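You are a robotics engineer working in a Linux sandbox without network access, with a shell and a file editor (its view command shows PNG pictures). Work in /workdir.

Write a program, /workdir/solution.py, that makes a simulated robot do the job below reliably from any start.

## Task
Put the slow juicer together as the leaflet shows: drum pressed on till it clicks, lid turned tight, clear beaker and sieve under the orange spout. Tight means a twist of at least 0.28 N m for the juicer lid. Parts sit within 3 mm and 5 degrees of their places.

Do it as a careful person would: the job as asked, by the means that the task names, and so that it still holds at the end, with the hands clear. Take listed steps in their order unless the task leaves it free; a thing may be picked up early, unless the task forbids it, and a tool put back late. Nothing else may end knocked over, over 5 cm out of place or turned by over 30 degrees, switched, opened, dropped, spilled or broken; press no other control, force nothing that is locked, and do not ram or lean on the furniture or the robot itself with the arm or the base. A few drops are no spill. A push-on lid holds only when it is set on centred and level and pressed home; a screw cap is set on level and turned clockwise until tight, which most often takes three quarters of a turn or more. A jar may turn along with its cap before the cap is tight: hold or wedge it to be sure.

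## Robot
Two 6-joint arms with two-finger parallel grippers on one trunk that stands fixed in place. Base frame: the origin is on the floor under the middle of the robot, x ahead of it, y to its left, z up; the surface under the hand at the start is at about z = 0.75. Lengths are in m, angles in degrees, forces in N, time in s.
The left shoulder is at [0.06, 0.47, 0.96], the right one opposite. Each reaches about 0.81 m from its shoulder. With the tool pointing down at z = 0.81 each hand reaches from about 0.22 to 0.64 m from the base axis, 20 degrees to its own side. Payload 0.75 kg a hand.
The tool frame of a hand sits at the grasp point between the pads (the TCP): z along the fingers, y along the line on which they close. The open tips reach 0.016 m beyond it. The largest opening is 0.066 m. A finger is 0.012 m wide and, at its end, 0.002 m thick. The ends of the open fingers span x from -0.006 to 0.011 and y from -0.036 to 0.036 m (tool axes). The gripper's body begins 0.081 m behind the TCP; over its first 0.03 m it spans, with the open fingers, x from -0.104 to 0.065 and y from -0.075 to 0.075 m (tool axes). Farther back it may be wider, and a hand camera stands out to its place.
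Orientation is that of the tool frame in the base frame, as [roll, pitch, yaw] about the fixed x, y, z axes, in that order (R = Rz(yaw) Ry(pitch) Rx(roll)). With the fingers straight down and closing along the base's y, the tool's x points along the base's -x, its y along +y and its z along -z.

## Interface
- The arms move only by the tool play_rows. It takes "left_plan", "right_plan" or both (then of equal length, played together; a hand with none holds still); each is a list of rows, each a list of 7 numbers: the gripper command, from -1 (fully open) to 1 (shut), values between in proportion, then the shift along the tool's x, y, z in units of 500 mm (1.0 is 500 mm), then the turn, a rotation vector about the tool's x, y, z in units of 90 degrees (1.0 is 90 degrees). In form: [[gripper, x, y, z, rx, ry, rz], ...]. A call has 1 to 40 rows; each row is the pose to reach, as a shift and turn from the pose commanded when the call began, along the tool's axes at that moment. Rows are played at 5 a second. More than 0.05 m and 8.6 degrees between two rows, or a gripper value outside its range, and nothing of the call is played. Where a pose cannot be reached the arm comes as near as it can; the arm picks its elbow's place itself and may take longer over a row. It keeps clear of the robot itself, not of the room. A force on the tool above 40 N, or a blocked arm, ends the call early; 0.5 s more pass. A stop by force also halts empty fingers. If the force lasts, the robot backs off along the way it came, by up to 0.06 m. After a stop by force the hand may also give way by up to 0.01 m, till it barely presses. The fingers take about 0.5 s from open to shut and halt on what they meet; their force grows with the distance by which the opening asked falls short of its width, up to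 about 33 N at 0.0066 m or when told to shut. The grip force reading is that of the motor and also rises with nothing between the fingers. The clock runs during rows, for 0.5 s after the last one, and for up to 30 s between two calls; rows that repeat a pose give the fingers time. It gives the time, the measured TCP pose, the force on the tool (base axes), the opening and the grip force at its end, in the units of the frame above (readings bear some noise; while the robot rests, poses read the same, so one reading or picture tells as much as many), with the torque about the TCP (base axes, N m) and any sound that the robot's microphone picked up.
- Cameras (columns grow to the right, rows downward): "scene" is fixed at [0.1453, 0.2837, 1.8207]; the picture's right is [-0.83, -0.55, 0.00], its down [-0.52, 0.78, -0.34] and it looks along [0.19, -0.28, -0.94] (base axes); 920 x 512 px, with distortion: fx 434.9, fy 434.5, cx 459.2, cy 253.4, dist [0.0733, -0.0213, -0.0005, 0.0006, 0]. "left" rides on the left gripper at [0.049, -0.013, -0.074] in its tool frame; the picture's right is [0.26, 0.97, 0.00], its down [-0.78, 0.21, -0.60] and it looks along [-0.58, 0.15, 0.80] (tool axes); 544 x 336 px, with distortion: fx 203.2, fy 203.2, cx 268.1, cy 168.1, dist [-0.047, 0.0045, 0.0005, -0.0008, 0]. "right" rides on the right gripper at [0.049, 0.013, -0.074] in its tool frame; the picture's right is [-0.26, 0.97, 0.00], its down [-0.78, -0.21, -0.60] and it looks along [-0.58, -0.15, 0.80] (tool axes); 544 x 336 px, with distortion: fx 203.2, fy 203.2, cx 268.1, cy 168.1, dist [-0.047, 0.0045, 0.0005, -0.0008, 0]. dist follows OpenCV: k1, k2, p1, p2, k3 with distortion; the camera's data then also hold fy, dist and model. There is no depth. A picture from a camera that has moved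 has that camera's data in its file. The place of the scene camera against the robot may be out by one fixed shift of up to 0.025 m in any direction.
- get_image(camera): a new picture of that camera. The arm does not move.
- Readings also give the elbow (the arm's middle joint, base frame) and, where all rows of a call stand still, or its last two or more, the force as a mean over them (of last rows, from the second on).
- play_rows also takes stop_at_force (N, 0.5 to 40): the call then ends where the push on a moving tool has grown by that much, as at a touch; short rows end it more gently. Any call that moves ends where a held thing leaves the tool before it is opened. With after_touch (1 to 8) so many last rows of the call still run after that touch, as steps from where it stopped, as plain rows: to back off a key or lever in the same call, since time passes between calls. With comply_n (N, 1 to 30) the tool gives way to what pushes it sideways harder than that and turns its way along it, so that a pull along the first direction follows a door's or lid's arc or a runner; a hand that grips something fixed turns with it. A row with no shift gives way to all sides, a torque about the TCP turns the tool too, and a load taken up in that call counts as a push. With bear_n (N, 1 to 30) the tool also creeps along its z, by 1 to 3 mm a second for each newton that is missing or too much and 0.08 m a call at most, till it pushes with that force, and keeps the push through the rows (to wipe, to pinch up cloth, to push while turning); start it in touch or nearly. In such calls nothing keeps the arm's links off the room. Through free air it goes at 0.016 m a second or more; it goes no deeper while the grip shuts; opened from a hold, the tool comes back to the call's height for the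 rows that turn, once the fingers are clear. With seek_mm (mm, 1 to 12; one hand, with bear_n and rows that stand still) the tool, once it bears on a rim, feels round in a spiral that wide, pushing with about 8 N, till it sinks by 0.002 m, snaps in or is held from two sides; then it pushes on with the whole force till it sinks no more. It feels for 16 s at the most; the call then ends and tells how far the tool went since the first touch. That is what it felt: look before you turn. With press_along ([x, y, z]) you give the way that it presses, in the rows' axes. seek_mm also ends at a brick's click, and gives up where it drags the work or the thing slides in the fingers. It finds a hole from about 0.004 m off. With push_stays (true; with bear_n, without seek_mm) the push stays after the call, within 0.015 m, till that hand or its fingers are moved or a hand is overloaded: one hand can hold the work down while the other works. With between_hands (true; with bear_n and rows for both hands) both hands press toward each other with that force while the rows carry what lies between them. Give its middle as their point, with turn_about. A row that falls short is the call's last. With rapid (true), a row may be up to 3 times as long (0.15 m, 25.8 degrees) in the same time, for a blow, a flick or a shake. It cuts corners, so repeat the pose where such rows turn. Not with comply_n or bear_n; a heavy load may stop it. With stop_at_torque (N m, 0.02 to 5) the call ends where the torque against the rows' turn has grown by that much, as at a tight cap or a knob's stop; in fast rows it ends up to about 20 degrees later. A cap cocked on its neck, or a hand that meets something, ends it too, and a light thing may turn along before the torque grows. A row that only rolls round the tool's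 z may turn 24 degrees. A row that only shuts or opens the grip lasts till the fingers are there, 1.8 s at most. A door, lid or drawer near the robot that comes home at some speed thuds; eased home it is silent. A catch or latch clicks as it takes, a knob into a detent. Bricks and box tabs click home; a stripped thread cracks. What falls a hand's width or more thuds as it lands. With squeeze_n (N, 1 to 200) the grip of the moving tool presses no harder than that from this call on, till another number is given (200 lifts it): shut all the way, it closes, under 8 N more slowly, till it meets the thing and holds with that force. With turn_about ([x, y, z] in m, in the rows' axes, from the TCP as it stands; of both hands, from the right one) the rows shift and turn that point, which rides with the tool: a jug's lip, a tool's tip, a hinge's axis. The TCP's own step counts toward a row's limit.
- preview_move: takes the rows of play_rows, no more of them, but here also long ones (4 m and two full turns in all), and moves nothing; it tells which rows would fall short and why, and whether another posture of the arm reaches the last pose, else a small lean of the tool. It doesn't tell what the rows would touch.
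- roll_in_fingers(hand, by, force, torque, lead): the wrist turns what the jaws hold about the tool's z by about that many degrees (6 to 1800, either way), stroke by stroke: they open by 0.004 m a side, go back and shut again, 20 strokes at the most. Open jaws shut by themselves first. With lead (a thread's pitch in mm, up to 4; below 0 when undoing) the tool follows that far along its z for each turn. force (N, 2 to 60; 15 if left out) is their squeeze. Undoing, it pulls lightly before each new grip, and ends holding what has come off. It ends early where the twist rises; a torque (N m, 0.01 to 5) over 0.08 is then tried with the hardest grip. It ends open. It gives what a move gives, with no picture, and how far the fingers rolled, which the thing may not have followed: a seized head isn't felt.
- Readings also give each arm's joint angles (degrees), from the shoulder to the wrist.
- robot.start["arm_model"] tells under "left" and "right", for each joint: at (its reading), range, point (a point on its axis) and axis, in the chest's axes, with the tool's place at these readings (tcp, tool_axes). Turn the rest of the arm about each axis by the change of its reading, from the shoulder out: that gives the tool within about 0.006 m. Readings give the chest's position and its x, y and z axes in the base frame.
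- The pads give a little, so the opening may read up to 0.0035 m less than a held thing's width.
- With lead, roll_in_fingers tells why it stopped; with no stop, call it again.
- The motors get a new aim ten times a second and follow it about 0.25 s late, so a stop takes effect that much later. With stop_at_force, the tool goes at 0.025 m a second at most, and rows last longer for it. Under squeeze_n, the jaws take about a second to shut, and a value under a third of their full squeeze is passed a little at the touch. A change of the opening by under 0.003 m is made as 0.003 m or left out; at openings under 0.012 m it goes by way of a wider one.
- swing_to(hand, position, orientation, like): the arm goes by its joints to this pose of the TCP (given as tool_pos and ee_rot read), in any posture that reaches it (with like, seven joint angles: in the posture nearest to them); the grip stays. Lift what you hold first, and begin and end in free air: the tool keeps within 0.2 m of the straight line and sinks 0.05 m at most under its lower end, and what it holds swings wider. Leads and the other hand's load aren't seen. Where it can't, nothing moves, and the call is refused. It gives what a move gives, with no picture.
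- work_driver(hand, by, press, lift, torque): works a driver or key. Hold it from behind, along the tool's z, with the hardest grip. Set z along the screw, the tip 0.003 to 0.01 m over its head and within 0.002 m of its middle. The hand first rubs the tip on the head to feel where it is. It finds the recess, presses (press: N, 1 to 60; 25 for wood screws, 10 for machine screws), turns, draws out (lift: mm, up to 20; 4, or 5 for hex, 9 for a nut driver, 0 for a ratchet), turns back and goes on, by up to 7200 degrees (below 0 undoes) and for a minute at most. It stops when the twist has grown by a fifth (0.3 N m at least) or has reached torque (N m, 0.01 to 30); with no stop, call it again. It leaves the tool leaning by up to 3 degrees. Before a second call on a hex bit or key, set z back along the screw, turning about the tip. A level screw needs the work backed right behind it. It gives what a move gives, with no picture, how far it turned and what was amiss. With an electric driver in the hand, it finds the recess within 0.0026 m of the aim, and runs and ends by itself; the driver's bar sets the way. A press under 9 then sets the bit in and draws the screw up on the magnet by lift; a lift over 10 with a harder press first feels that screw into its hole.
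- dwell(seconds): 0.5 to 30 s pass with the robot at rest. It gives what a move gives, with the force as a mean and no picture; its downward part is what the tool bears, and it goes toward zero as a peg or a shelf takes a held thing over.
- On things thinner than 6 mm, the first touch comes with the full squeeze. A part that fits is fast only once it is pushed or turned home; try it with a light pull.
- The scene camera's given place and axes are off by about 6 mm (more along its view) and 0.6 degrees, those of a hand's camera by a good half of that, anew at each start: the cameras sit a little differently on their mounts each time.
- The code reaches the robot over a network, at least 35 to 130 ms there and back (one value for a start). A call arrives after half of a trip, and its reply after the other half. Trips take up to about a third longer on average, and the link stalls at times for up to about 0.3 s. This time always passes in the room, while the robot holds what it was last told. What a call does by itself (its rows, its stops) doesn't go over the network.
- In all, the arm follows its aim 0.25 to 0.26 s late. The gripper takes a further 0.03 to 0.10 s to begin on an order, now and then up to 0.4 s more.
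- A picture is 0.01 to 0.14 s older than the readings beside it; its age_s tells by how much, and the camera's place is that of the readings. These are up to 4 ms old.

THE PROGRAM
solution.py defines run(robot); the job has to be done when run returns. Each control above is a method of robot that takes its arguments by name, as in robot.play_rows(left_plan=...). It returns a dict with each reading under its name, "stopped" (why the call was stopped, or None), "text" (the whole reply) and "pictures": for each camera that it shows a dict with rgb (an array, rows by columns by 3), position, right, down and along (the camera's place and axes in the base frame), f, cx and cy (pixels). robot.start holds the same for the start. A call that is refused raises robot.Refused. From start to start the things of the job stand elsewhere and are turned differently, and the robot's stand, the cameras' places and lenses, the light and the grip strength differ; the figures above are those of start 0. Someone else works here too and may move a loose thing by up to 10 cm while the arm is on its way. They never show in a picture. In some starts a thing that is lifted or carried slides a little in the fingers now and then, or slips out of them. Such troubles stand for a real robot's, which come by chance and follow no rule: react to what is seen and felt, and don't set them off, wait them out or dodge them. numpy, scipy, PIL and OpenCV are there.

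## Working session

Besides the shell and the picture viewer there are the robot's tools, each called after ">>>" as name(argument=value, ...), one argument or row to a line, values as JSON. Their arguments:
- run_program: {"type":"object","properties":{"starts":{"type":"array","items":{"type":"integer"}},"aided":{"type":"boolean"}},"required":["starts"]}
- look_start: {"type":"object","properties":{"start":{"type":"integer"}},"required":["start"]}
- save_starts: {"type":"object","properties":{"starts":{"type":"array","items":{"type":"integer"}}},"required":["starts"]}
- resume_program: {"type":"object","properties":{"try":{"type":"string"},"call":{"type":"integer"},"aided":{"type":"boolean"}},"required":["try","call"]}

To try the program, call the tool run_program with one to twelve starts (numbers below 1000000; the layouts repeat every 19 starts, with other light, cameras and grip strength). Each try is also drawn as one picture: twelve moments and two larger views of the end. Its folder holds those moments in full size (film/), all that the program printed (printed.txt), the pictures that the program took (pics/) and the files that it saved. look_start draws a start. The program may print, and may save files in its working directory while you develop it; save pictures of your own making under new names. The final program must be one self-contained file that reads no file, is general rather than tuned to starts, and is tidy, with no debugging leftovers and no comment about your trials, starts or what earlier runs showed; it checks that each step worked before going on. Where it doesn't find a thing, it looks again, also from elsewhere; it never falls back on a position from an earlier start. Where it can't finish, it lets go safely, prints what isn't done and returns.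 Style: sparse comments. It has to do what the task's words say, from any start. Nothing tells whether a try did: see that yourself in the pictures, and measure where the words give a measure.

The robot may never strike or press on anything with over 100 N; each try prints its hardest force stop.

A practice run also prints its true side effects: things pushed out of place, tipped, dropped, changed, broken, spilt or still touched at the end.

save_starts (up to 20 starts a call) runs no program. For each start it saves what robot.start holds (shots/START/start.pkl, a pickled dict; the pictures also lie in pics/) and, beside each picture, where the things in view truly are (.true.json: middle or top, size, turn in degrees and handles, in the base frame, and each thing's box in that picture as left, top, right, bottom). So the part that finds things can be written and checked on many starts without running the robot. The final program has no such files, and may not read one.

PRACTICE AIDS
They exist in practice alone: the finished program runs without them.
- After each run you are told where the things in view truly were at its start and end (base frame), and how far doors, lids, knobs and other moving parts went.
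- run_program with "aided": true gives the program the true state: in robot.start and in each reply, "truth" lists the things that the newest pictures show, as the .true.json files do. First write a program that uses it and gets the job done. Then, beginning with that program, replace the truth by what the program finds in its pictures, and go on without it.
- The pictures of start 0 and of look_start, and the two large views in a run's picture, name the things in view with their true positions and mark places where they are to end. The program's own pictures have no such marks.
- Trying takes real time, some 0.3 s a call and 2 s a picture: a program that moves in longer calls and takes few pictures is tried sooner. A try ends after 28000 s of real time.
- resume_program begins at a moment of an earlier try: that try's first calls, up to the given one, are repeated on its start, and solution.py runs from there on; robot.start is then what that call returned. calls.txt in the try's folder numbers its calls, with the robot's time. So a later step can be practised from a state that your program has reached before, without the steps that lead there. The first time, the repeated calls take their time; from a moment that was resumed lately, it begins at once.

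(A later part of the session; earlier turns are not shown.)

View /workdir/shots/0/pics/000_scene.png

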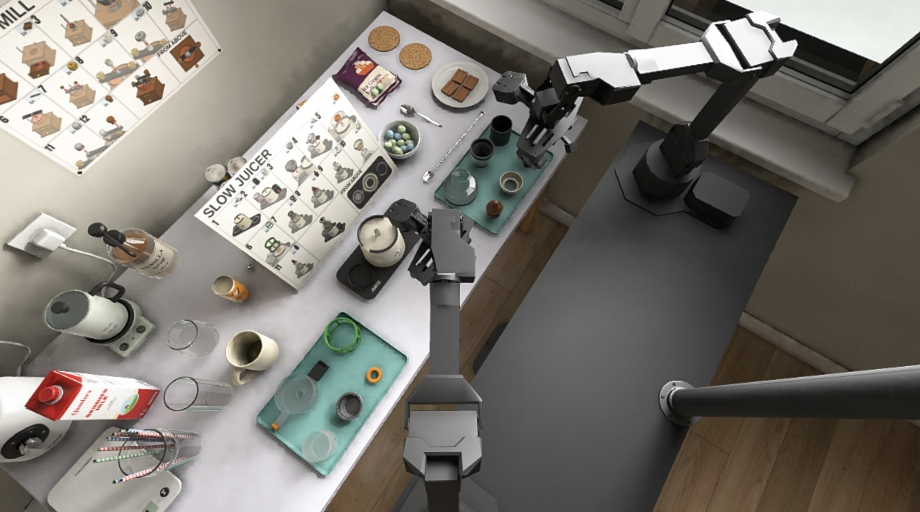

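```bash
cd /workdir; mkdir -p tools view; python3 -c "
import json,pickle,numpy as np
for s in range(19):
    t=json.load(open(f'shots/{s}/pics/000_scene.true.json'))
    p=pickle.load(open(f'shots/{s}/start.pkl','rb'))
    sc=p['pictures']['scene']
    print(s, 'cam',sc['position'],sc['along'],sc['f'],sc['rgb'].shape,'L',p['left_tool_pos'],'R',p['right_tool_pos'], p['chest position'], p['arm_model']['left']['point'][1], p['pictures']['left']['f'],p['pictures']['left']['rgb'].shape)
    for th in sorted(t['things'],key=lambda x:x['name']):
        print('   ',th['name'].ljust(20),th['centre'],th['size'],th['yaw'],th['foot_top_z'])
" | head -330
```

```text
0 cam [0.1453 0.2837 1.8207] [ 0.1887 -0.2837 -0.9402] 434.9 (512, 920, 3) L [0.3452, 0.0697, 0.9921] R [0.2932, -0.1991, 1.0996] [-0.0001, -0.0002, 0.9599] [0.06, 0.47, 0.0] 203.2 (336, 544, 3)
    black pulp beaker    [0.483, -0.402, 0.786] [0.059, 0.059, 0.064] -91.0 [0.754, 0.818]
    black pusher         [0.371, -0.376, 0.79] [0.04, 0.04, 0.072] -91.0 [0.754, 0.826]
    brown auger          [0.369, -0.189, 0.788] [0.046, 0.046, 0.069] -91.0 [0.754, 0.823]
    clear juice beaker   [0.376, 0.497, 0.786] [0.059, 0.059, 0.064] -90.0 [0.754, 0.818]
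    cone strainer        [0.484, -0.308, 0.786] [0.066, 0.066, 0.065] -91.0 [0.754, 0.819]
    cream feed cone      [0.373, -0.282, 0.771] [0.062, 0.062, 0.034] -91.0 [0.754, 0.788]
    froth sieve          [0.375, 0.403, 0.769] [0.059, 0.059, 0.031] -90.0 [0.754, 0.785]
    green wiper cage     [0.487, 0.29, 0.781] [0.075, 0.075, 0.055] -90.0 [0.754, 0.809]
    juicer leaflet       [0.755, 0.055, 0.883] [0.42, 0.193, 0.265] -90.0 [0.75, 1.015]
    juicer lid           [0.48, -0.198, 0.796] [0.094, 0.094, 0.084] -91.0 [0.754, 0.838]
    juicing drum         [0.488, 0.447, 0.779] [0.166, 0.086, 0.05] -90.0 [0.754, 0.804]
    left juicer tray     [0.433, 0.392, 0.756] [0.3, 0.21, 0.012] -90.0 [0.75, 0.762]
    orange seal          [0.375, 0.321, 0.759] [0.034, 0.034, 0.01] -90.0 [0.754, 0.764]
    right juicer tray    [0.429, -0.291, 0.756] [0.3, 0.21, 0.012] -91.0 [0.75, 0.762]
    slow juicer base     [0.55, 0.055, 0.813] [0.27, 0.12, 0.126] -90.0 [0.75, 0.876]
1 cam [0.2328 0.2543 1.8116] [ 0.1656 -0.2708 -0.9483] 437.0 (512, 920, 3) L [0.3342, 0.1148, 1.022] R [0.31, -0.1711, 1.1013] [-0.0, 0.0001, 0.96] [0.06, 0.47, 0.0] 203.2 (336, 544, 3)
    black pulp beaker    [0.531, -0.386, 0.786] [0.059, 0.059, 0.064] -91.0 [0.754, 0.818]
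    black pusher         [0.419, -0.361, 0.79] [0.04, 0.04, 0.072] -91.0 [0.754, 0.826]
    brown auger          [0.414, -0.175, 0.788] [0.046, 0.046, 0.069] -91.0 [0.754, 0.823]
    clear juice beaker   [0.437, 0.464, 0.786] [0.059, 0.059, 0.064] -90.0 [0.754, 0.818]
    cone strainer        [0.531, -0.292, 0.786] [0.066, 0.066, 0.065] -91.0 [0.754, 0.819]
    cream feed cone      [0.42, -0.267, 0.771] [0.062, 0.062, 0.034] -91.0 [0.754, 0.788]
    froth sieve          [0.437, 0.37, 0.769] [0.059, 0.059, 0.031] -90.0 [0.754, 0.785]
    green wiper cage     [0.549, 0.258, 0.781] [0.075, 0.075, 0.055] -90.0 [0.754, 0.809]
    juicer lid           [0.526, -0.182, 0.796] [0.094, 0.094, 0.084] -91.0 [0.754, 0.838]
    juicing drum         [0.549, 0.415, 0.779] [0.166, 0.086, 0.05] -90.0 [0.754, 0.804]
    left juicer tray     [0.495, 0.36, 0.756] [0.3, 0.21, 0.012] -90.0 [0.75, 0.762]
    orange seal          [0.437, 0.288, 0.759] [0.034, 0.034, 0.01] -90.0 [0.754, 0.764]
    right juicer tray    [0.475, -0.275, 0.756] [0.3, 0.21, 0.012] -91.0 [0.75, 0.762]
    slow juicer base     [0.6, 0.055, 0.813] [0.27, 0.12, 0.126] -90.0 [0.75, 0.876]
2 cam [-0.0722 -0.6694  1.9216] [ 0.333   0.4796 -0.8119] 682.9 (512, 920, 3) L [0.2786, 0.0785, 1.0581] R [0.3044, -0.1801, 1.1049] [0.0002, -0.0001, 0.9601] [0.06, 0.47, 0.0] 203.2 (336, 544, 3)
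    black pulp beaker    [0.484, -0.431, 0.786] [0.059, 0.059, 0.064] -93.0 [0.754, 0.818]
    black pusher         [0.373, -0.4, 0.79] [0.04, 0.04, 0.072] -93.0 [0.754, 0.826]
    brown auger          [0.378, -0.214, 0.788] [0.046, 0.046, 0.069] -93.0 [0.754, 0.823]
    clear juice beaker   [0.38, 0.434, 0.786] [0.059, 0.059, 0.064] -92.0 [0.754, 0.818]
    cone strainer        [0.489, -0.337, 0.786] [0.066, 0.066, 0.065] -93.0 [0.754, 0.819]
    cream feed cone      [0.379, -0.307, 0.771] [0.062, 0.062, 0.034] -93.0 [0.754, 0.788]
    froth sieve          [0.376, 0.34, 0.769] [0.059, 0.059, 0.031] -92.0 [0.754, 0.785]
    green wiper cage     [0.483, 0.223, 0.781] [0.075, 0.075, 0.055] -92.0 [0.754, 0.809]
    juicer lid           [0.49, -0.227, 0.796] [0.094, 0.094, 0.084] -93.0 [0.754, 0.838]
    juicing drum         [0.49, 0.38, 0.779] [0.166, 0.086, 0.05] -92.0 [0.754, 0.804]
    left juicer tray     [0.433, 0.327, 0.756] [0.3, 0.21, 0.012] -92.0 [0.75, 0.762]
    orange seal          [0.372, 0.258, 0.759] [0.034, 0.034, 0.01] -92.0 [0.754, 0.764]
    right juicer tray    [0.434, -0.318, 0.756] [0.3, 0.21, 0.012] -93.0 [0.75, 0.762]
    slow juicer base     [0.55, 0.005, 0.813] [0.27, 0.12, 0.126] -90.0 [0.75, 0.876]
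3 cam [0.0919 0.2474 1.7825] [ 0.1831 -0.2733 -0.9443] 460.0 (512, 920, 3) L [0.3519, 0.031, 1.0218] R [0.3717, -0.2829, 1.0572] [0.0002, 0.0, 0.9599] [0.06, 0.47, 0.0] 203.2 (336, 544, 3)
    bar spoon            [0.525, -0.36, 0.754] [0.29, 0.024, 0.007] 88.0 [0.75, 0.757]
    black pulp beaker    [0.445, -0.415, 0.786] [0.059, 0.059, 0.064] -88.0 [0.754, 0.818]
    black pusher         [0.332, -0.395, 0.79] [0.04, 0.04, 0.072] -88.0 [0.754, 0.826]
    blue ice cream ball  [0.613, -0.27, 0.779] [0.024, 0.024, 0.024] -10.0 [0.767, 0.791]
    brown auger          [0.319, -0.21, 0.788] [0.046, 0.046, 0.069] -88.0 [0.754, 0.823]
    clear juice beaker   [0.337, 0.414, 0.786] [0.059, 0.059, 0.064] -90.0 [0.754, 0.818]
    cone strainer        [0.441, -0.321, 0.786] [0.066, 0.066, 0.065] -88.0 [0.754, 0.819]
    cream feed cone      [0.328, -0.301, 0.771] [0.062, 0.062, 0.034] -88.0 [0.754, 0.788]
    froth sieve          [0.337, 0.32, 0.769] [0.059, 0.059, 0.031] -90.0 [0.754, 0.785]
    green ice cream ball [0.631, -0.238, 0.779] [0.024, 0.024, 0.024] -50.0 [0.767, 0.791]
    green wiper cage     [0.449, 0.208, 0.781] [0.075, 0.075, 0.055] -90.0 [0.754, 0.809]
    juicer lid           [0.431, -0.211, 0.796] [0.094, 0.094, 0.084] -88.0 [0.754, 0.838]
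    juicing drum         [0.449, 0.365, 0.779] [0.166, 0.086, 0.05] -90.0 [0.754, 0.804]
    orange seal          [0.337, 0.238, 0.759] [0.034, 0.034, 0.01] -90.0 [0.754, 0.764]
    right juicer tray    [0.385, -0.307, 0.756] [0.3, 0.21, 0.012] -88.0 [0.75, 0.762]
    slow juicer base     [0.5, 0.005, 0.813] [0.27, 0.12, 0.126] -90.0 [0.75, 0.876]
4 cam [-0.0068 -0.0461  1.7941] [ 0.3584  0.0393 -0.9327] 682.5 (512, 920, 3) L [0.3432, 0.082, 0.9927] R [0.4419, -0.3542, 1.0248] [-0.0001, 0.0001, 0.9602] [0.06, 0.47, 0.0] 203.2 (336, 544, 3)
    bar spoon            [0.525, -0.36, 0.754] [0.29, 0.024, 0.007] 88.0 [0.75, 0.757]
    black pulp beaker    [0.451, -0.41, 0.786] [0.059, 0.059, 0.064] -90.0 [0.754, 0.818]
    black pusher         [0.339, -0.386, 0.79] [0.04, 0.04, 0.072] -90.0 [0.754, 0.826]
    blue ice cream ball  [0.613, -0.27, 0.779] [0.024, 0.024, 0.024] -10.0 [0.767, 0.791]
    brown auger          [0.333, -0.2, 0.788] [0.046, 0.046, 0.069] -90.0 [0.754, 0.823]
    clear juice beaker   [0.329, 0.44, 0.786] [0.059, 0.059, 0.064] -89.0 [0.754, 0.818]
    cone strainer        [0.451, -0.316, 0.786] [0.066, 0.066, 0.065] -90.0 [0.754, 0.819]
    cream feed cone      [0.339, -0.292, 0.771] [0.062, 0.062, 0.034] -90.0 [0.754, 0.788]
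    froth sieve          [0.33, 0.346, 0.769] [0.059, 0.059, 0.031] -89.0 [0.754, 0.785]
    green ice cream ball [0.628, -0.283, 0.767] [0.024, 0.024, 0.024] 150.0 [0.755, 0.779]
    green wiper cage     [0.443, 0.236, 0.781] [0.075, 0.075, 0.055] -89.0 [0.754, 0.809]
    juicer lid           [0.445, -0.206, 0.796] [0.094, 0.094, 0.084] -90.0 [0.754, 0.838]
    juicing drum         [0.441, 0.393, 0.779] [0.166, 0.086, 0.05] -89.0 [0.754, 0.804]
    orange seal          [0.331, 0.264, 0.759] [0.034, 0.034, 0.01] -89.0 [0.754, 0.764]
    right juicer tray    [0.395, -0.3, 0.756] [0.3, 0.21, 0.012] -90.0 [0.75, 0.762]
    slow juicer base     [0.5, 0.005, 0.813] [0.27, 0.12, 0.126] -90.0 [0.75, 0.876]
5 cam [0.1973 0.0962 1.8263] [ 0.1769 -0.1809 -0.9675] 494.5 (512, 920, 3) L [0.3426, 0.0868, 1.0193] R [0.3384, -0.2455, 1.0754] [-0.0, 0.0001, 0.9597] [0.06, 0.47, 0.0] 203.2 (336, 544, 3)
    bar spoon            [0.575, -0.36, 0.754] [0.29, 0.024, 0.007] 88.0 [0.75, 0.757]
    black pulp beaker    [0.496, -0.415, 0.786] [0.059, 0.059, 0.064] -90.0 [0.754, 0.818]
    black pusher         [0.384, -0.391, 0.79] [0.04, 0.04, 0.072] -90.0 [0.754, 0.826]
    blue ice cream ball  [0.663, -0.27, 0.779] [0.024, 0.024, 0.024] -10.0 [0.767, 0.791]
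    brown auger          [0.378, -0.205, 0.788] [0.046, 0.046, 0.069] -90.0 [0.754, 0.823]
    clear juice beaker   [0.387, 0.414, 0.786] [0.059, 0.059, 0.064] -90.0 [0.754, 0.818]
    cone strainer        [0.496, -0.321, 0.786] [0.066, 0.066, 0.065] -90.0 [0.754, 0.819]
    cream feed cone      [0.384, -0.297, 0.771] [0.062, 0.062, 0.034] -90.0 [0.754, 0.788]
    froth sieve          [0.387, 0.32, 0.769] [0.059, 0.059, 0.031] -90.0 [0.754, 0.785]
    green wiper cage     [0.499, 0.208, 0.781] [0.075, 0.075, 0.055] -90.0 [0.754, 0.809]
    juicer lid           [0.49, -0.211, 0.796] [0.094, 0.094, 0.084] -90.0 [0.754, 0.838]
    juicing drum         [0.499, 0.365, 0.779] [0.166, 0.086, 0.05] -90.0 [0.754, 0.804]
    left juicer tray     [0.445, 0.31, 0.756] [0.3, 0.21, 0.012] -90.0 [0.75, 0.762]
    orange seal          [0.387, 0.238, 0.759] [0.034, 0.034, 0.01] -90.0 [0.754, 0.764]
    right juicer tray    [0.44, -0.305, 0.756] [0.3, 0.21, 0.012] -90.0 [0.75, 0.762]
    slow juicer base     [0.55, 0.005, 0.813] [0.27, 0.12, 0.126] -90.0 [0.75, 0.876]
6 cam [0.2093 0.2093 1.7924] [ 0.188  -0.3037 -0.934 ] 435.4 (512, 920, 3) L [0.3451, 0.0752, 1.0323] R [0.2885, -0.205, 1.1083] [-0.0, -0.0001, 0.9599] [0.06, 0.47, 0.0] 203.2 (336, 544, 3)
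    black pulp beaker    [0.545, -0.461, 0.786] [0.059, 0.059, 0.064] -87.0 [0.754, 0.818]
    black pusher         [0.432, -0.442, 0.79] [0.04, 0.04, 0.072] -87.0 [0.754, 0.826]
    brown auger          [0.417, -0.257, 0.788] [0.046, 0.046, 0.069] -87.0 [0.754, 0.823]
    clear juice beaker   [0.427, 0.378, 0.786] [0.059, 0.059, 0.064] -92.0 [0.754, 0.818]
    cone strainer        [0.54, -0.367, 0.786] [0.066, 0.066, 0.065] -87.0 [0.754, 0.819]
    cream feed cone      [0.427, -0.349, 0.771] [0.062, 0.062, 0.034] -87.0 [0.754, 0.788]
    froth sieve          [0.423, 0.284, 0.769] [0.059, 0.059, 0.031] -92.0 [0.754, 0.785]
    green wiper cage     [0.531, 0.167, 0.781] [0.075, 0.075, 0.055] -92.0 [0.754, 0.809]
    juicer lid           [0.529, -0.257, 0.796] [0.094, 0.094, 0.084] -87.0 [0.754, 0.838]
    juicing drum         [0.537, 0.324, 0.779] [0.166, 0.086, 0.05] -92.0 [0.754, 0.804]
    left juicer tray     [0.481, 0.272, 0.756] [0.3, 0.21, 0.012] -92.0 [0.75, 0.762]
    orange seal          [0.42, 0.202, 0.759] [0.034, 0.034, 0.01] -92.0 [0.754, 0.764]
    right juicer tray    [0.484, -0.354, 0.756] [0.3, 0.21, 0.012] -87.0 [0.75, 0.762]
    slow juicer base     [0.6, -0.045, 0.813] [0.27, 0.12, 0.126] -90.0 [0.75, 0.876]
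7 cam [0.1054 0.042  1.8113] [ 0.2464 -0.1872 -0.9509] 617.3 (512, 920, 3) L [0.2873, -0.0233, 0.991] R [0.3787, -0.4367, 1.0548] [-0.0, 0.0002, 0.9602] [0.06, 0.47, 0.0] 203.2 (336, 544, 3)
    bar spoon            [0.575, -0.46, 0.754] [0.29, 0.024, 0.007] 88.0 [0.75, 0.757]
    black pulp beaker    [0.49, -0.517, 0.786] [0.059, 0.059, 0.064] -91.0 [0.754, 0.818]
    black pusher         [0.379, -0.491, 0.79] [0.04, 0.04, 0.072] -91.0 [0.754, 0.826]
    blue ice cream ball  [0.663, -0.37, 0.779] [0.024, 0.024, 0.024] -10.0 [0.767, 0.791]
    brown auger          [0.376, -0.305, 0.788] [0.046, 0.046, 0.069] -91.0 [0.754, 0.823]
    clear juice beaker   [0.381, 0.342, 0.786] [0.059, 0.059, 0.064] -94.0 [0.754, 0.818]
    cone strainer        [0.492, -0.423, 0.786] [0.066, 0.066, 0.065] -91.0 [0.754, 0.819]
    cream feed cone      [0.38, -0.397, 0.771] [0.062, 0.062, 0.034] -91.0 [0.754, 0.788]
    froth sieve          [0.374, 0.248, 0.769] [0.059, 0.059, 0.031] -94.0 [0.754, 0.785]
    green wiper cage     [0.479, 0.129, 0.781] [0.075, 0.075, 0.055] -94.0 [0.754, 0.809]
    juicer lid           [0.488, -0.313, 0.796] [0.094, 0.094, 0.084] -91.0 [0.754, 0.838]
    juicing drum         [0.489, 0.286, 0.779] [0.166, 0.086, 0.05] -94.0 [0.754, 0.804]
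    left juicer tray     [0.432, 0.235, 0.756] [0.3, 0.21, 0.012] -94.0 [0.75, 0.762]
    orange seal          [0.369, 0.167, 0.759] [0.034, 0.034, 0.01] -94.0 [0.754, 0.764]
    right juicer tray    [0.436, -0.406, 0.756] [0.3, 0.21, 0.012] -91.0 [0.75, 0.762]
    slow juicer base     [0.547, -0.097, 0.813] [0.27, 0.12, 0.126] -90.0 [0.75, 0.876]
8 cam [ 0.0639 -0.1778  1.8125] [ 0.1705  0.1259 -0.9773] 479.9 (512, 920, 3) L [0.3495, 0.0474, 0.9918] R [0.3125, -0.2786, 1.092] [0.0, -0.0001, 0.9599] [0.06, 0.47, 0.0] 203.2 (336, 544, 3)
    bar spoon            [0.475, -0.36, 0.754] [0.29, 0.024, 0.007] 88.0 [0.75, 0.757]
    black pulp beaker    [0.401, -0.41, 0.786] [0.059, 0.059, 0.064] -90.0 [0.754, 0.818]
    black pusher         [0.289, -0.386, 0.79] [0.04, 0.04, 0.072] -90.0 [0.754, 0.826]
    brown auger          [0.283, -0.2, 0.788] [0.046, 0.046, 0.069] -90.0 [0.754, 0.823]
    clear juice beaker   [0.274, 0.429, 0.786] [0.059, 0.059, 0.064] -88.0 [0.754, 0.818]
    cone strainer        [0.401, -0.316, 0.786] [0.066, 0.066, 0.065] -90.0 [0.754, 0.819]
    cream feed cone      [0.289, -0.292, 0.771] [0.062, 0.062, 0.034] -90.0 [0.754, 0.788]
    froth sieve          [0.277, 0.335, 0.769] [0.059, 0.059, 0.031] -88.0 [0.754, 0.785]
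    green wiper cage     [0.393, 0.227, 0.781] [0.075, 0.075, 0.055] -88.0 [0.754, 0.809]
    juicer leaflet       [0.655, 0.005, 0.883] [0.42, 0.193, 0.265] -90.0 [0.75, 1.015]
    juicer lid           [0.395, -0.206, 0.796] [0.094, 0.094, 0.084] -90.0 [0.754, 0.838]
    juicing drum         [0.388, 0.383, 0.779] [0.166, 0.086, 0.05] -88.0 [0.754, 0.804]
    left juicer tray     [0.336, 0.327, 0.756] [0.3, 0.21, 0.012] -88.0 [0.75, 0.762]
    orange seal          [0.28, 0.253, 0.759] [0.034, 0.034, 0.01] -88.0 [0.754, 0.764]
    right juicer tray    [0.345, -0.3, 0.756] [0.3, 0.21, 0.012] -90.0 [0.75, 0.762]
    slow juicer base     [0.45, 0.005, 0.813] [0.27, 0.12, 0.126] -90.0 [0.75, 0.876]
9 cam [0.2663 0.1817 1.8059] [ 0.1003 -0.2528 -0.9623] 454.6 (512, 920, 3) L [0.2867, 0.0347, 1.0472] R [0.4232, -0.3375, 1.0684] [0.0001, -0.0001, 0.9599] [0.06, 0.47, 0.0] 203.2 (336, 544, 3)
    bar spoon            [0.625, -0.41, 0.754] [0.29, 0.024, 0.007] 88.0 [0.75, 0.757]
    black pulp beaker    [0.534, -0.468, 0.786] [0.059, 0.059, 0.064] -90.0 [0.754, 0.818]
    black pusher         [0.422, -0.445, 0.79] [0.04, 0.04, 0.072] -90.0 [0.754, 0.826]
    blue ice cream ball  [0.713, -0.32, 0.779] [0.024, 0.024, 0.024] -10.0 [0.767, 0.791]
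    brown auger          [0.415, -0.259, 0.788] [0.046, 0.046, 0.069] -90.0 [0.754, 0.823]
    clear juice beaker   [0.437, 0.364, 0.786] [0.059, 0.059, 0.064] -90.0 [0.754, 0.818]
    cone strainer        [0.533, -0.374, 0.786] [0.066, 0.066, 0.065] -90.0 [0.754, 0.819]
    cream feed cone      [0.421, -0.351, 0.771] [0.062, 0.062, 0.034] -90.0 [0.754, 0.788]
    froth sieve          [0.437, 0.27, 0.769] [0.059, 0.059, 0.031] -90.0 [0.754, 0.785]
    green ice cream ball [0.731, -0.288, 0.779] [0.024, 0.024, 0.024] -50.0 [0.767, 0.791]
    green wiper cage     [0.549, 0.158, 0.781] [0.075, 0.075, 0.055] -90.0 [0.754, 0.809]
    juicer lid           [0.527, -0.264, 0.796] [0.094, 0.094, 0.084] -90.0 [0.754, 0.838]
    juicing drum         [0.549, 0.315, 0.779] [0.166, 0.086, 0.05] -90.0 [0.754, 0.804]
    orange seal          [0.437, 0.188, 0.759] [0.034, 0.034, 0.01] -90.0 [0.754, 0.764]
    right juicer tray    [0.477, -0.359, 0.756] [0.3, 0.21, 0.012] -90.0 [0.75, 0.762]
    slow juicer base     [0.606, -0.046, 0.813] [0.27, 0.12, 0.126] -88.0 [0.75, 0.876]
10 cam [0.1156 0.2945 2.1206] [ 0.2093 -0.2954 -0.9322] 625.5 (512, 920, 3) L [0.3518, 0.0309, 0.9917] R [0.3708, -0.2691, 1.0811] [0.0, -0.0, 0.96] [0.06, 0.47, 0.0] 203.2 (336, 544, 3)
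    bar spoon            [0.625, -0.41, 0.754] [0.29, 0.024, 0.007] 88.0 [0.75, 0.757]
    black pulp beaker    [0.542, -0.467, 0.786] [0.059, 0.059, 0.064] -91.0 [0.754, 0.818]
    black pusher         [0.431, -0.441, 0.79] [0.04, 0.04, 0.072] -91.0 [0.754, 0.826]
    brown auger          [0.428, -0.255, 0.788] [0.046, 0.046, 0.069] -91.0 [0.754, 0.823]
    clear juice beaker   [0.422, 0.37, 0.786] [0.059, 0.059, 0.064] -87.0 [0.754, 0.818]
    cone strainer        [0.544, -0.373, 0.786] [0.066, 0.066, 0.065] -91.0 [0.754, 0.819]
    cream feed cone      [0.432, -0.347, 0.771] [0.062, 0.062, 0.034] -91.0 [0.754, 0.788]
    froth sieve          [0.427, 0.276, 0.769] [0.059, 0.059, 0.031] -87.0 [0.754, 0.785]
    green wiper cage     [0.544, 0.17, 0.781] [0.075, 0.075, 0.055] -87.0 [0.754, 0.809]
    juicer lid           [0.54, -0.263, 0.796] [0.094, 0.094, 0.084] -91.0 [0.754, 0.838]
    juicing drum         [0.536, 0.327, 0.779] [0.166, 0.086, 0.05] -87.0 [0.754, 0.804]
    left juicer tray     [0.485, 0.269, 0.756] [0.3, 0.21, 0.012] -87.0 [0.75, 0.762]
    orange seal          [0.431, 0.194, 0.759] [0.034, 0.034, 0.01] -87.0 [0.754, 0.764]
    right juicer tray    [0.488, -0.356, 0.756] [0.3, 0.21, 0.012] -91.0 [0.75, 0.762]
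    slow juicer base     [0.61, -0.047, 0.813] [0.27, 0.12, 0.126] -88.0 [0.75, 0.876]
11 cam [0.2682 0.0262 1.8405] [ 0.2527 -0.0042 -0.9675] 682.9 (512, 920, 3) L [0.335, 0.1124, 1.0199] R [0.2608, -0.1261, 1.0848] [0.0, -0.0002, 0.96] [0.06, 0.47, 0.0] 203.2 (336, 544, 3)
    black pulp beaker    [0.544, -0.361, 0.786] [0.059, 0.059, 0.064] -87.0 [0.754, 0.818]
    black pusher         [0.431, -0.342, 0.79] [0.04, 0.04, 0.072] -87.0 [0.754, 0.826]
    brown auger          [0.416, -0.157, 0.788] [0.046, 0.046, 0.069] -87.0 [0.754, 0.823]
    clear juice beaker   [0.427, 0.476, 0.786] [0.059, 0.059, 0.064] -92.0 [0.754, 0.818]
    cone strainer        [0.539, -0.267, 0.786] [0.066, 0.066, 0.065] -87.0 [0.754, 0.819]
    cream feed cone      [0.426, -0.248, 0.771] [0.062, 0.062, 0.034] -87.0 [0.754, 0.788]
    froth sieve          [0.423, 0.382, 0.769] [0.059, 0.059, 0.031] -92.0 [0.754, 0.785]
    green wiper cage     [0.531, 0.266, 0.781] [0.075, 0.075, 0.055] -92.0 [0.754, 0.809]
    juicer lid           [0.528, -0.157, 0.796] [0.094, 0.094, 0.084] -87.0 [0.754, 0.838]
    juicing drum         [0.537, 0.423, 0.779] [0.166, 0.086, 0.05] -92.0 [0.754, 0.804]
    left juicer tray     [0.481, 0.37, 0.756] [0.3, 0.21, 0.012] -92.0 [0.75, 0.762]
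    orange seal          [0.42, 0.3, 0.759] [0.034, 0.034, 0.01] -92.0 [0.754, 0.764]
    right juicer tray    [0.482, -0.254, 0.756] [0.3, 0.21, 0.012] -87.0 [0.75, 0.762]
    slow juicer base     [0.602, 0.056, 0.813] [0.27, 0.12, 0.126] -92.0 [0.75, 0.876]
12 cam [ 0.031  -0.1247  1.784 ] [ 0.2652  0.1347 -0.9547] 505.7 (512, 920, 3) L [0.3444, 0.0772, 1.0162] R [0.3225, -0.1443, 1.051] [0.0, -0.0, 0.9602] [0.06, 0.47, 0.0] 203.2 (336, 544, 3)
    bar spoon            [0.525, -0.31, 0.754] [0.29, 0.024, 0.007] 88.0 [0.75, 0.757]
    black pulp beaker    [0.433, -0.365, 0.786] [0.059, 0.059, 0.064] -92.0 [0.754, 0.818]
    black pusher         [0.322, -0.338, 0.79] [0.04, 0.04, 0.072] -92.0 [0.754, 0.826]
    brown auger          [0.322, -0.152, 0.788] [0.046, 0.046, 0.069] -92.0 [0.754, 0.823]
    clear juice beaker   [0.334, 0.477, 0.786] [0.059, 0.059, 0.064] -92.0 [0.754, 0.818]
    cone strainer        [0.436, -0.271, 0.786] [0.066, 0.066, 0.065] -92.0 [0.754, 0.819]
    cream feed cone      [0.325, -0.244, 0.771] [0.062, 0.062, 0.034] -92.0 [0.754, 0.788]
    froth sieve          [0.332, 0.383, 0.769] [0.059, 0.059, 0.031] -92.0 [0.754, 0.785]
    green wiper cage     [0.441, 0.268, 0.781] [0.075, 0.075, 0.055] -92.0 [0.754, 0.809]
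    juicer leaflet       [0.705, 0.055, 0.883] [0.42, 0.193, 0.265] -90.0 [0.75, 1.015]
    juicer lid           [0.434, -0.161, 0.796] [0.094, 0.094, 0.084] -92.0 [0.754, 0.838]
    juicing drum         [0.445, 0.425, 0.779] [0.166, 0.086, 0.05] -92.0 [0.754, 0.804]
    left juicer tray     [0.39, 0.371, 0.756] [0.3, 0.21, 0.012] -92.0 [0.75, 0.762]
    orange seal          [0.33, 0.301, 0.759] [0.034, 0.034, 0.01] -92.0 [0.754, 0.764]
    right juicer tray    [0.381, -0.254, 0.756] [0.3, 0.21, 0.012] -92.0 [0.75, 0.762]
    slow juicer base     [0.5, 0.055, 0.813] [0.27, 0.12, 0.126] -90.0 [0.75, 0.876]
13 cam [0.2046 0.126  1.832 ] [ 0.1755 -0.1649 -0.9706] 508.1 (512, 920, 3) L [0.3333, 0.1163, 0.9936] R [0.3457, -0.2348, 1.0285] [-0.0001, 0.0, 0.96] [0.06, 0.47, 0.0] 203.2 (336, 544, 3)
    bar spoon            [0.575, -0.31, 0.754] [0.29, 0.024, 0.007] 88.0 [0.75, 0.757]
    black pulp beaker    [0.498, -0.367, 0.786] [0.059, 0.059, 0.064] -87.0 [0.754, 0.818]
    black pusher         [0.385, -0.348, 0.79] [0.04, 0.04, 0.072] -87.0 [0.754, 0.826]
    blue ice cream ball  [0.663, -0.22, 0.779] [0.024, 0.024, 0.024] -10.0 [0.767, 0.791]
    brown auger          [0.371, -0.163, 0.788] [0.046, 0.046, 0.069] -87.0 [0.754, 0.823]
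    clear juice beaker   [0.387, 0.464, 0.786] [0.059, 0.059, 0.064] -90.0 [0.754, 0.818]
    cone strainer        [0.494, -0.273, 0.786] [0.066, 0.066, 0.065] -87.0 [0.754, 0.819]
    cream feed cone      [0.381, -0.254, 0.771] [0.062, 0.062, 0.034] -87.0 [0.754, 0.788]
    froth sieve          [0.387, 0.37, 0.769] [0.059, 0.059, 0.031] -90.0 [0.754, 0.785]
    green wiper cage     [0.499, 0.258, 0.781] [0.075, 0.075, 0.055] -90.0 [0.754, 0.809]
    juicer lid           [0.483, -0.164, 0.796] [0.094, 0.094, 0.084] -87.0 [0.754, 0.838]
    juicing drum         [0.499, 0.415, 0.779] [0.166, 0.086, 0.05] -90.0 [0.754, 0.804]
    left juicer tray     [0.445, 0.36, 0.756] [0.3, 0.21, 0.012] -90.0 [0.75, 0.762]
    orange seal          [0.387, 0.288, 0.759] [0.034, 0.034, 0.01] -90.0 [0.754, 0.764]
    right juicer tray    [0.437, -0.26, 0.756] [0.3, 0.21, 0.012] -87.0 [0.75, 0.762]
    slow juicer base     [0.55, 0.055, 0.813] [0.27, 0.12, 0.126] -90.0 [0.75, 0.876]
14 cam [-8.0000e-04  8.2730e-01  1.9118e+00] [ 0.2282 -0.5638 -0.7937] 634.5 (512, 920, 3) L [0.3307, 0.1239, 0.9936] R [0.3137, -0.1631, 1.0852] [0.0001, 0.0001, 0.96] [0.06, 0.47, 0.0] 203.2 (336, 544, 3)
    bar spoon            [0.525, -0.31, 0.754] [0.29, 0.024, 0.007] 88.0 [0.75, 0.757]
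    black pulp beaker    [0.443, -0.366, 0.786] [0.059, 0.059, 0.064] -87.0 [0.754, 0.818]
    black pusher         [0.33, -0.348, 0.79] [0.04, 0.04, 0.072] -87.0 [0.754, 0.826]
    brown auger          [0.315, -0.162, 0.788] [0.046, 0.046, 0.069] -87.0 [0.754, 0.823]
    clear juice beaker   [0.322, 0.495, 0.786] [0.059, 0.059, 0.064] -88.0 [0.754, 0.818]
    cone strainer        [0.438, -0.272, 0.786] [0.066, 0.066, 0.065] -87.0 [0.754, 0.819]
    cream feed cone      [0.325, -0.254, 0.771] [0.062, 0.062, 0.034] -87.0 [0.754, 0.788]
    froth sieve          [0.325, 0.401, 0.769] [0.059, 0.059, 0.031] -88.0 [0.754, 0.785]
    green wiper cage     [0.44, 0.293, 0.781] [0.075, 0.075, 0.055] -88.0 [0.754, 0.809]
    juicer leaflet       [0.705, 0.055, 0.883] [0.42, 0.193, 0.265] -90.0 [0.75, 1.015]
    juicer lid           [0.427, -0.163, 0.796] [0.094, 0.094, 0.084] -87.0 [0.754, 0.838]
    juicing drum         [0.436, 0.449, 0.779] [0.166, 0.086, 0.05] -88.0 [0.754, 0.804]
    left juicer tray     [0.383, 0.393, 0.756] [0.3, 0.21, 0.012] -88.0 [0.75, 0.762]
    orange seal          [0.328, 0.319, 0.759] [0.034, 0.034, 0.01] -88.0 [0.754, 0.764]
    right juicer tray    [0.382, -0.259, 0.756] [0.3, 0.21, 0.012] -87.0 [0.75, 0.762]
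    slow juicer base     [0.5, 0.055, 0.813] [0.27, 0.12, 0.126] -90.0 [0.75, 0.876]
15 cam [ 0.1947 -0.117   1.83  ] [ 0.1573  0.0668 -0.9853] 506.3 (512, 920, 3) L [0.2843, 0.0513, 1.06] R [0.358, -0.2152, 1.0298] [-0.0, 0.0, 0.96] [0.06, 0.47, 0.0] 203.2 (336, 544, 3)
    bar spoon            [0.575, -0.36, 0.754] [0.29, 0.024, 0.007] 88.0 [0.75, 0.757]
    black pulp beaker    [0.489, -0.427, 0.786] [0.059, 0.059, 0.064] -92.0 [0.754, 0.818]
    black pusher         [0.378, -0.399, 0.79] [0.04, 0.04, 0.072] -92.0 [0.754, 0.826]
    blue ice cream ball  [0.663, -0.27, 0.779] [0.024, 0.024, 0.024] -10.0 [0.767, 0.791]
    brown auger          [0.38, -0.212, 0.788] [0.046, 0.046, 0.069] -92.0 [0.754, 0.823]
    clear juice beaker   [0.387, 0.414, 0.786] [0.059, 0.059, 0.064] -90.0 [0.754, 0.818]
    cone strainer        [0.493, -0.333, 0.786] [0.066, 0.066, 0.065] -92.0 [0.754, 0.819]
    cream feed cone      [0.382, -0.305, 0.771] [0.062, 0.062, 0.034] -92.0 [0.754, 0.788]
    froth sieve          [0.387, 0.32, 0.769] [0.059, 0.059, 0.031] -90.0 [0.754, 0.785]
    green ice cream ball [0.681, -0.238, 0.779] [0.024, 0.024, 0.024] -50.0 [0.767, 0.791]
    green wiper cage     [0.499, 0.208, 0.781] [0.075, 0.075, 0.055] -90.0 [0.754, 0.809]
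    juicer lid           [0.491, -0.223, 0.796] [0.094, 0.094, 0.084] -92.0 [0.754, 0.838]
    juicing drum         [0.499, 0.365, 0.779] [0.166, 0.086, 0.05] -90.0 [0.754, 0.804]
    orange seal          [0.387, 0.238, 0.759] [0.034, 0.034, 0.01] -90.0 [0.754, 0.764]
    right juicer tray    [0.437, -0.315, 0.756] [0.3, 0.21, 0.012] -92.0 [0.75, 0.762]
    slow juicer base     [0.55, 0.005, 0.813] [0.27, 0.12, 0.126] -90.0 [0.75, 0.876]
16 cam [-0.0556  0.786   1.8273] [ 0.2717 -0.6185 -0.7373] 660.3 (512, 920, 3) L [0.2871, -0.021, 0.9913] R [0.2863, -0.3474, 1.0175] [-0.0, -0.0001, 0.96] [0.06, 0.47, 0.0] 203.2 (336, 544, 3)
    bar spoon            [0.475, -0.41, 0.754] [0.29, 0.024, 0.007] 88.0 [0.75, 0.757]
    black pulp beaker    [0.391, -0.501, 0.786] [0.059, 0.059, 0.064] -89.0 [0.754, 0.818]
    black pusher         [0.278, -0.479, 0.79] [0.04, 0.04, 0.072] -89.0 [0.754, 0.826]
    blue ice cream ball  [0.563, -0.32, 0.779] [0.024, 0.024, 0.024] -10.0 [0.767, 0.791]
    brown auger          [0.268, -0.294, 0.788] [0.046, 0.046, 0.069] -89.0 [0.754, 0.823]
    clear juice beaker   [0.276, 0.367, 0.786] [0.059, 0.059, 0.064] -92.0 [0.754, 0.818]
    cone strainer        [0.389, -0.407, 0.786] [0.066, 0.066, 0.065] -89.0 [0.754, 0.819]
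    cream feed cone      [0.276, -0.385, 0.771] [0.062, 0.062, 0.034] -89.0 [0.754, 0.788]
    froth sieve          [0.273, 0.273, 0.769] [0.059, 0.059, 0.031] -92.0 [0.754, 0.785]
    green wiper cage     [0.382, 0.158, 0.781] [0.075, 0.075, 0.055] -92.0 [0.754, 0.809]
    juicer lid           [0.38, -0.297, 0.796] [0.094, 0.094, 0.084] -89.0 [0.754, 0.838]
    juicing drum         [0.386, 0.315, 0.779] [0.166, 0.086, 0.05] -92.0 [0.754, 0.804]
    left juicer tray     [0.331, 0.261, 0.756] [0.3, 0.21, 0.012] -92.0 [0.75, 0.762]
    orange seal          [0.27, 0.191, 0.759] [0.034, 0.034, 0.01] -92.0 [0.754, 0.764]
    right juicer tray    [0.332, -0.392, 0.756] [0.3, 0.21, 0.012] -89.0 [0.75, 0.762]
    slow juicer base     [0.464, -0.046, 0.813] [0.27, 0.12, 0.126] -93.0 [0.75, 0.876]
17 cam [0.0263 0.7374 1.961 ] [ 0.2173 -0.5164 -0.8283] 609.8 (512, 920, 3) L [0.3255, 0.138, 1.0504] R [0.2594, -0.1275, 1.0771] [0.0002, 0.0002, 0.9599] [0.06, 0.47, 0.0] 203.2 (336, 544, 3)
    bar spoon            [0.525, -0.31, 0.754] [0.29, 0.024, 0.007] 88.0 [0.75, 0.757]
    black pulp beaker    [0.451, -0.36, 0.786] [0.059, 0.059, 0.064] -90.0 [0.754, 0.818]
    black pusher         [0.339, -0.336, 0.79] [0.04, 0.04, 0.072] -90.0 [0.754, 0.826]
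    brown auger          [0.333, -0.15, 0.788] [0.046, 0.046, 0.069] -90.0 [0.754, 0.823]
    clear juice beaker   [0.325, 0.474, 0.786] [0.059, 0.059, 0.064] -92.0 [0.754, 0.818]
    cone strainer        [0.451, -0.266, 0.786] [0.066, 0.066, 0.065] -90.0 [0.754, 0.819]
    cream feed cone      [0.339, -0.242, 0.771] [0.062, 0.062, 0.034] -90.0 [0.754, 0.788]
    froth sieve          [0.321, 0.38, 0.769] [0.059, 0.059, 0.031] -92.0 [0.754, 0.785]
    green wiper cage     [0.428, 0.264, 0.781] [0.075, 0.075, 0.055] -92.0 [0.754, 0.809]
    juicer leaflet       [0.705, 0.055, 0.883] [0.42, 0.193, 0.265] -90.0 [0.75, 1.015]
    juicer lid           [0.445, -0.156, 0.796] [0.094, 0.094, 0.084] -90.0 [0.754, 0.838]
    juicing drum         [0.435, 0.42, 0.779] [0.166, 0.086, 0.05] -92.0 [0.754, 0.804]
    left juicer tray     [0.379, 0.368, 0.756] [0.3, 0.21, 0.012] -92.0 [0.75, 0.762]
    orange seal          [0.318, 0.298, 0.759] [0.034, 0.034, 0.01] -92.0 [0.754, 0.764]
    right juicer tray    [0.395, -0.25, 0.756] [0.3, 0.21, 0.012] -90.0 [0.75, 0.762]
    slow juicer base     [0.5, 0.055, 0.813] [0.27, 0.12, 0.126] -90.0 [0.75, 0.876]
18 cam [0.1224 0.1987 1.8351] [ 0.1457 -0.1842 -0.972 ] 408.2 (512, 920, 3) L [0.3438, 0.0787, 1.0208] R [0.3018, -0.1855, 1.1021] [-0.0, 0.0001, 0.96] [0.06, 0.47, 0.0] 203.2 (336, 544, 3)
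    bar spoon            [0.525, -0.31, 0.754] [0.29, 0.024, 0.007] 88.0 [0.75, 0.757]
    black pulp beaker    [0.441, -0.376, 0.786] [0.059, 0.059, 0.064] -91.0 [0.754, 0.818]
    black pusher         [0.329, -0.351, 0.79] [0.04, 0.04, 0.072] -91.0 [0.754, 0.826]
    brown auger          [0.326, -0.165, 0.788] [0.046, 0.046, 0.069] -91.0 [0.754, 0.823]
    clear juice beaker   [0.319, 0.49, 0.786] [0.059, 0.059, 0.064] -91.0 [0.754, 0.818]
    cone strainer        [0.442, -0.282, 0.786] [0.066, 0.066, 0.065] -91.0 [0.754, 0.819]
    cream feed cone      [0.331, -0.257, 0.771] [0.062, 0.062, 0.034] -91.0 [0.754, 0.788]
    froth sieve          [0.317, 0.396, 0.769] [0.059, 0.059, 0.031] -91.0 [0.754, 0.785]
    green wiper cage     [0.427, 0.282, 0.781] [0.075, 0.075, 0.055] -91.0 [0.754, 0.809]
    juicer leaflet       [0.705, 0.055, 0.883] [0.42, 0.193, 0.265] -90.0 [0.75, 1.015]
    juicer lid           [0.438, -0.172, 0.796] [0.094, 0.094, 0.084] -91.0 [0.754, 0.838]
    juicing drum         [0.43, 0.439, 0.779] [0.166, 0.086, 0.05] -91.0 [0.754, 0.804]
    left juicer tray     [0.375, 0.385, 0.756] [0.3, 0.21, 0.012] -91.0 [0.75, 0.762]
    orange seal          [0.316, 0.314, 0.759] [0.034, 0.034, 0.01] -91.0 [0.754, 0.764]
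    right juicer tray    [0.386, -0.266, 0.756] [0.3, 0.21, 0.012] -91.0 [0.75, 0.762]
    slow juicer base     [0.5, 0.055, 0.813] [0.27, 0.12, 0.126] -90.0 [0.75, 0.876]
```

```bash
cd /workdir; python3 -c "
import cv2,numpy as np
for k,ss in enumerate([range(1,7),range(7,13),range(13,19)]):
    ims=[cv2.resize(cv2.imread(f'shots/{s}/pics/000_scene.png'),(920,512)) for s in ss]
    cv2.imwrite(f'view/m{k}.png',np.vstack([np.hstack(ims[i:i+2]) for i in (0,2,4)]))
"
```

```text
(no output)
```

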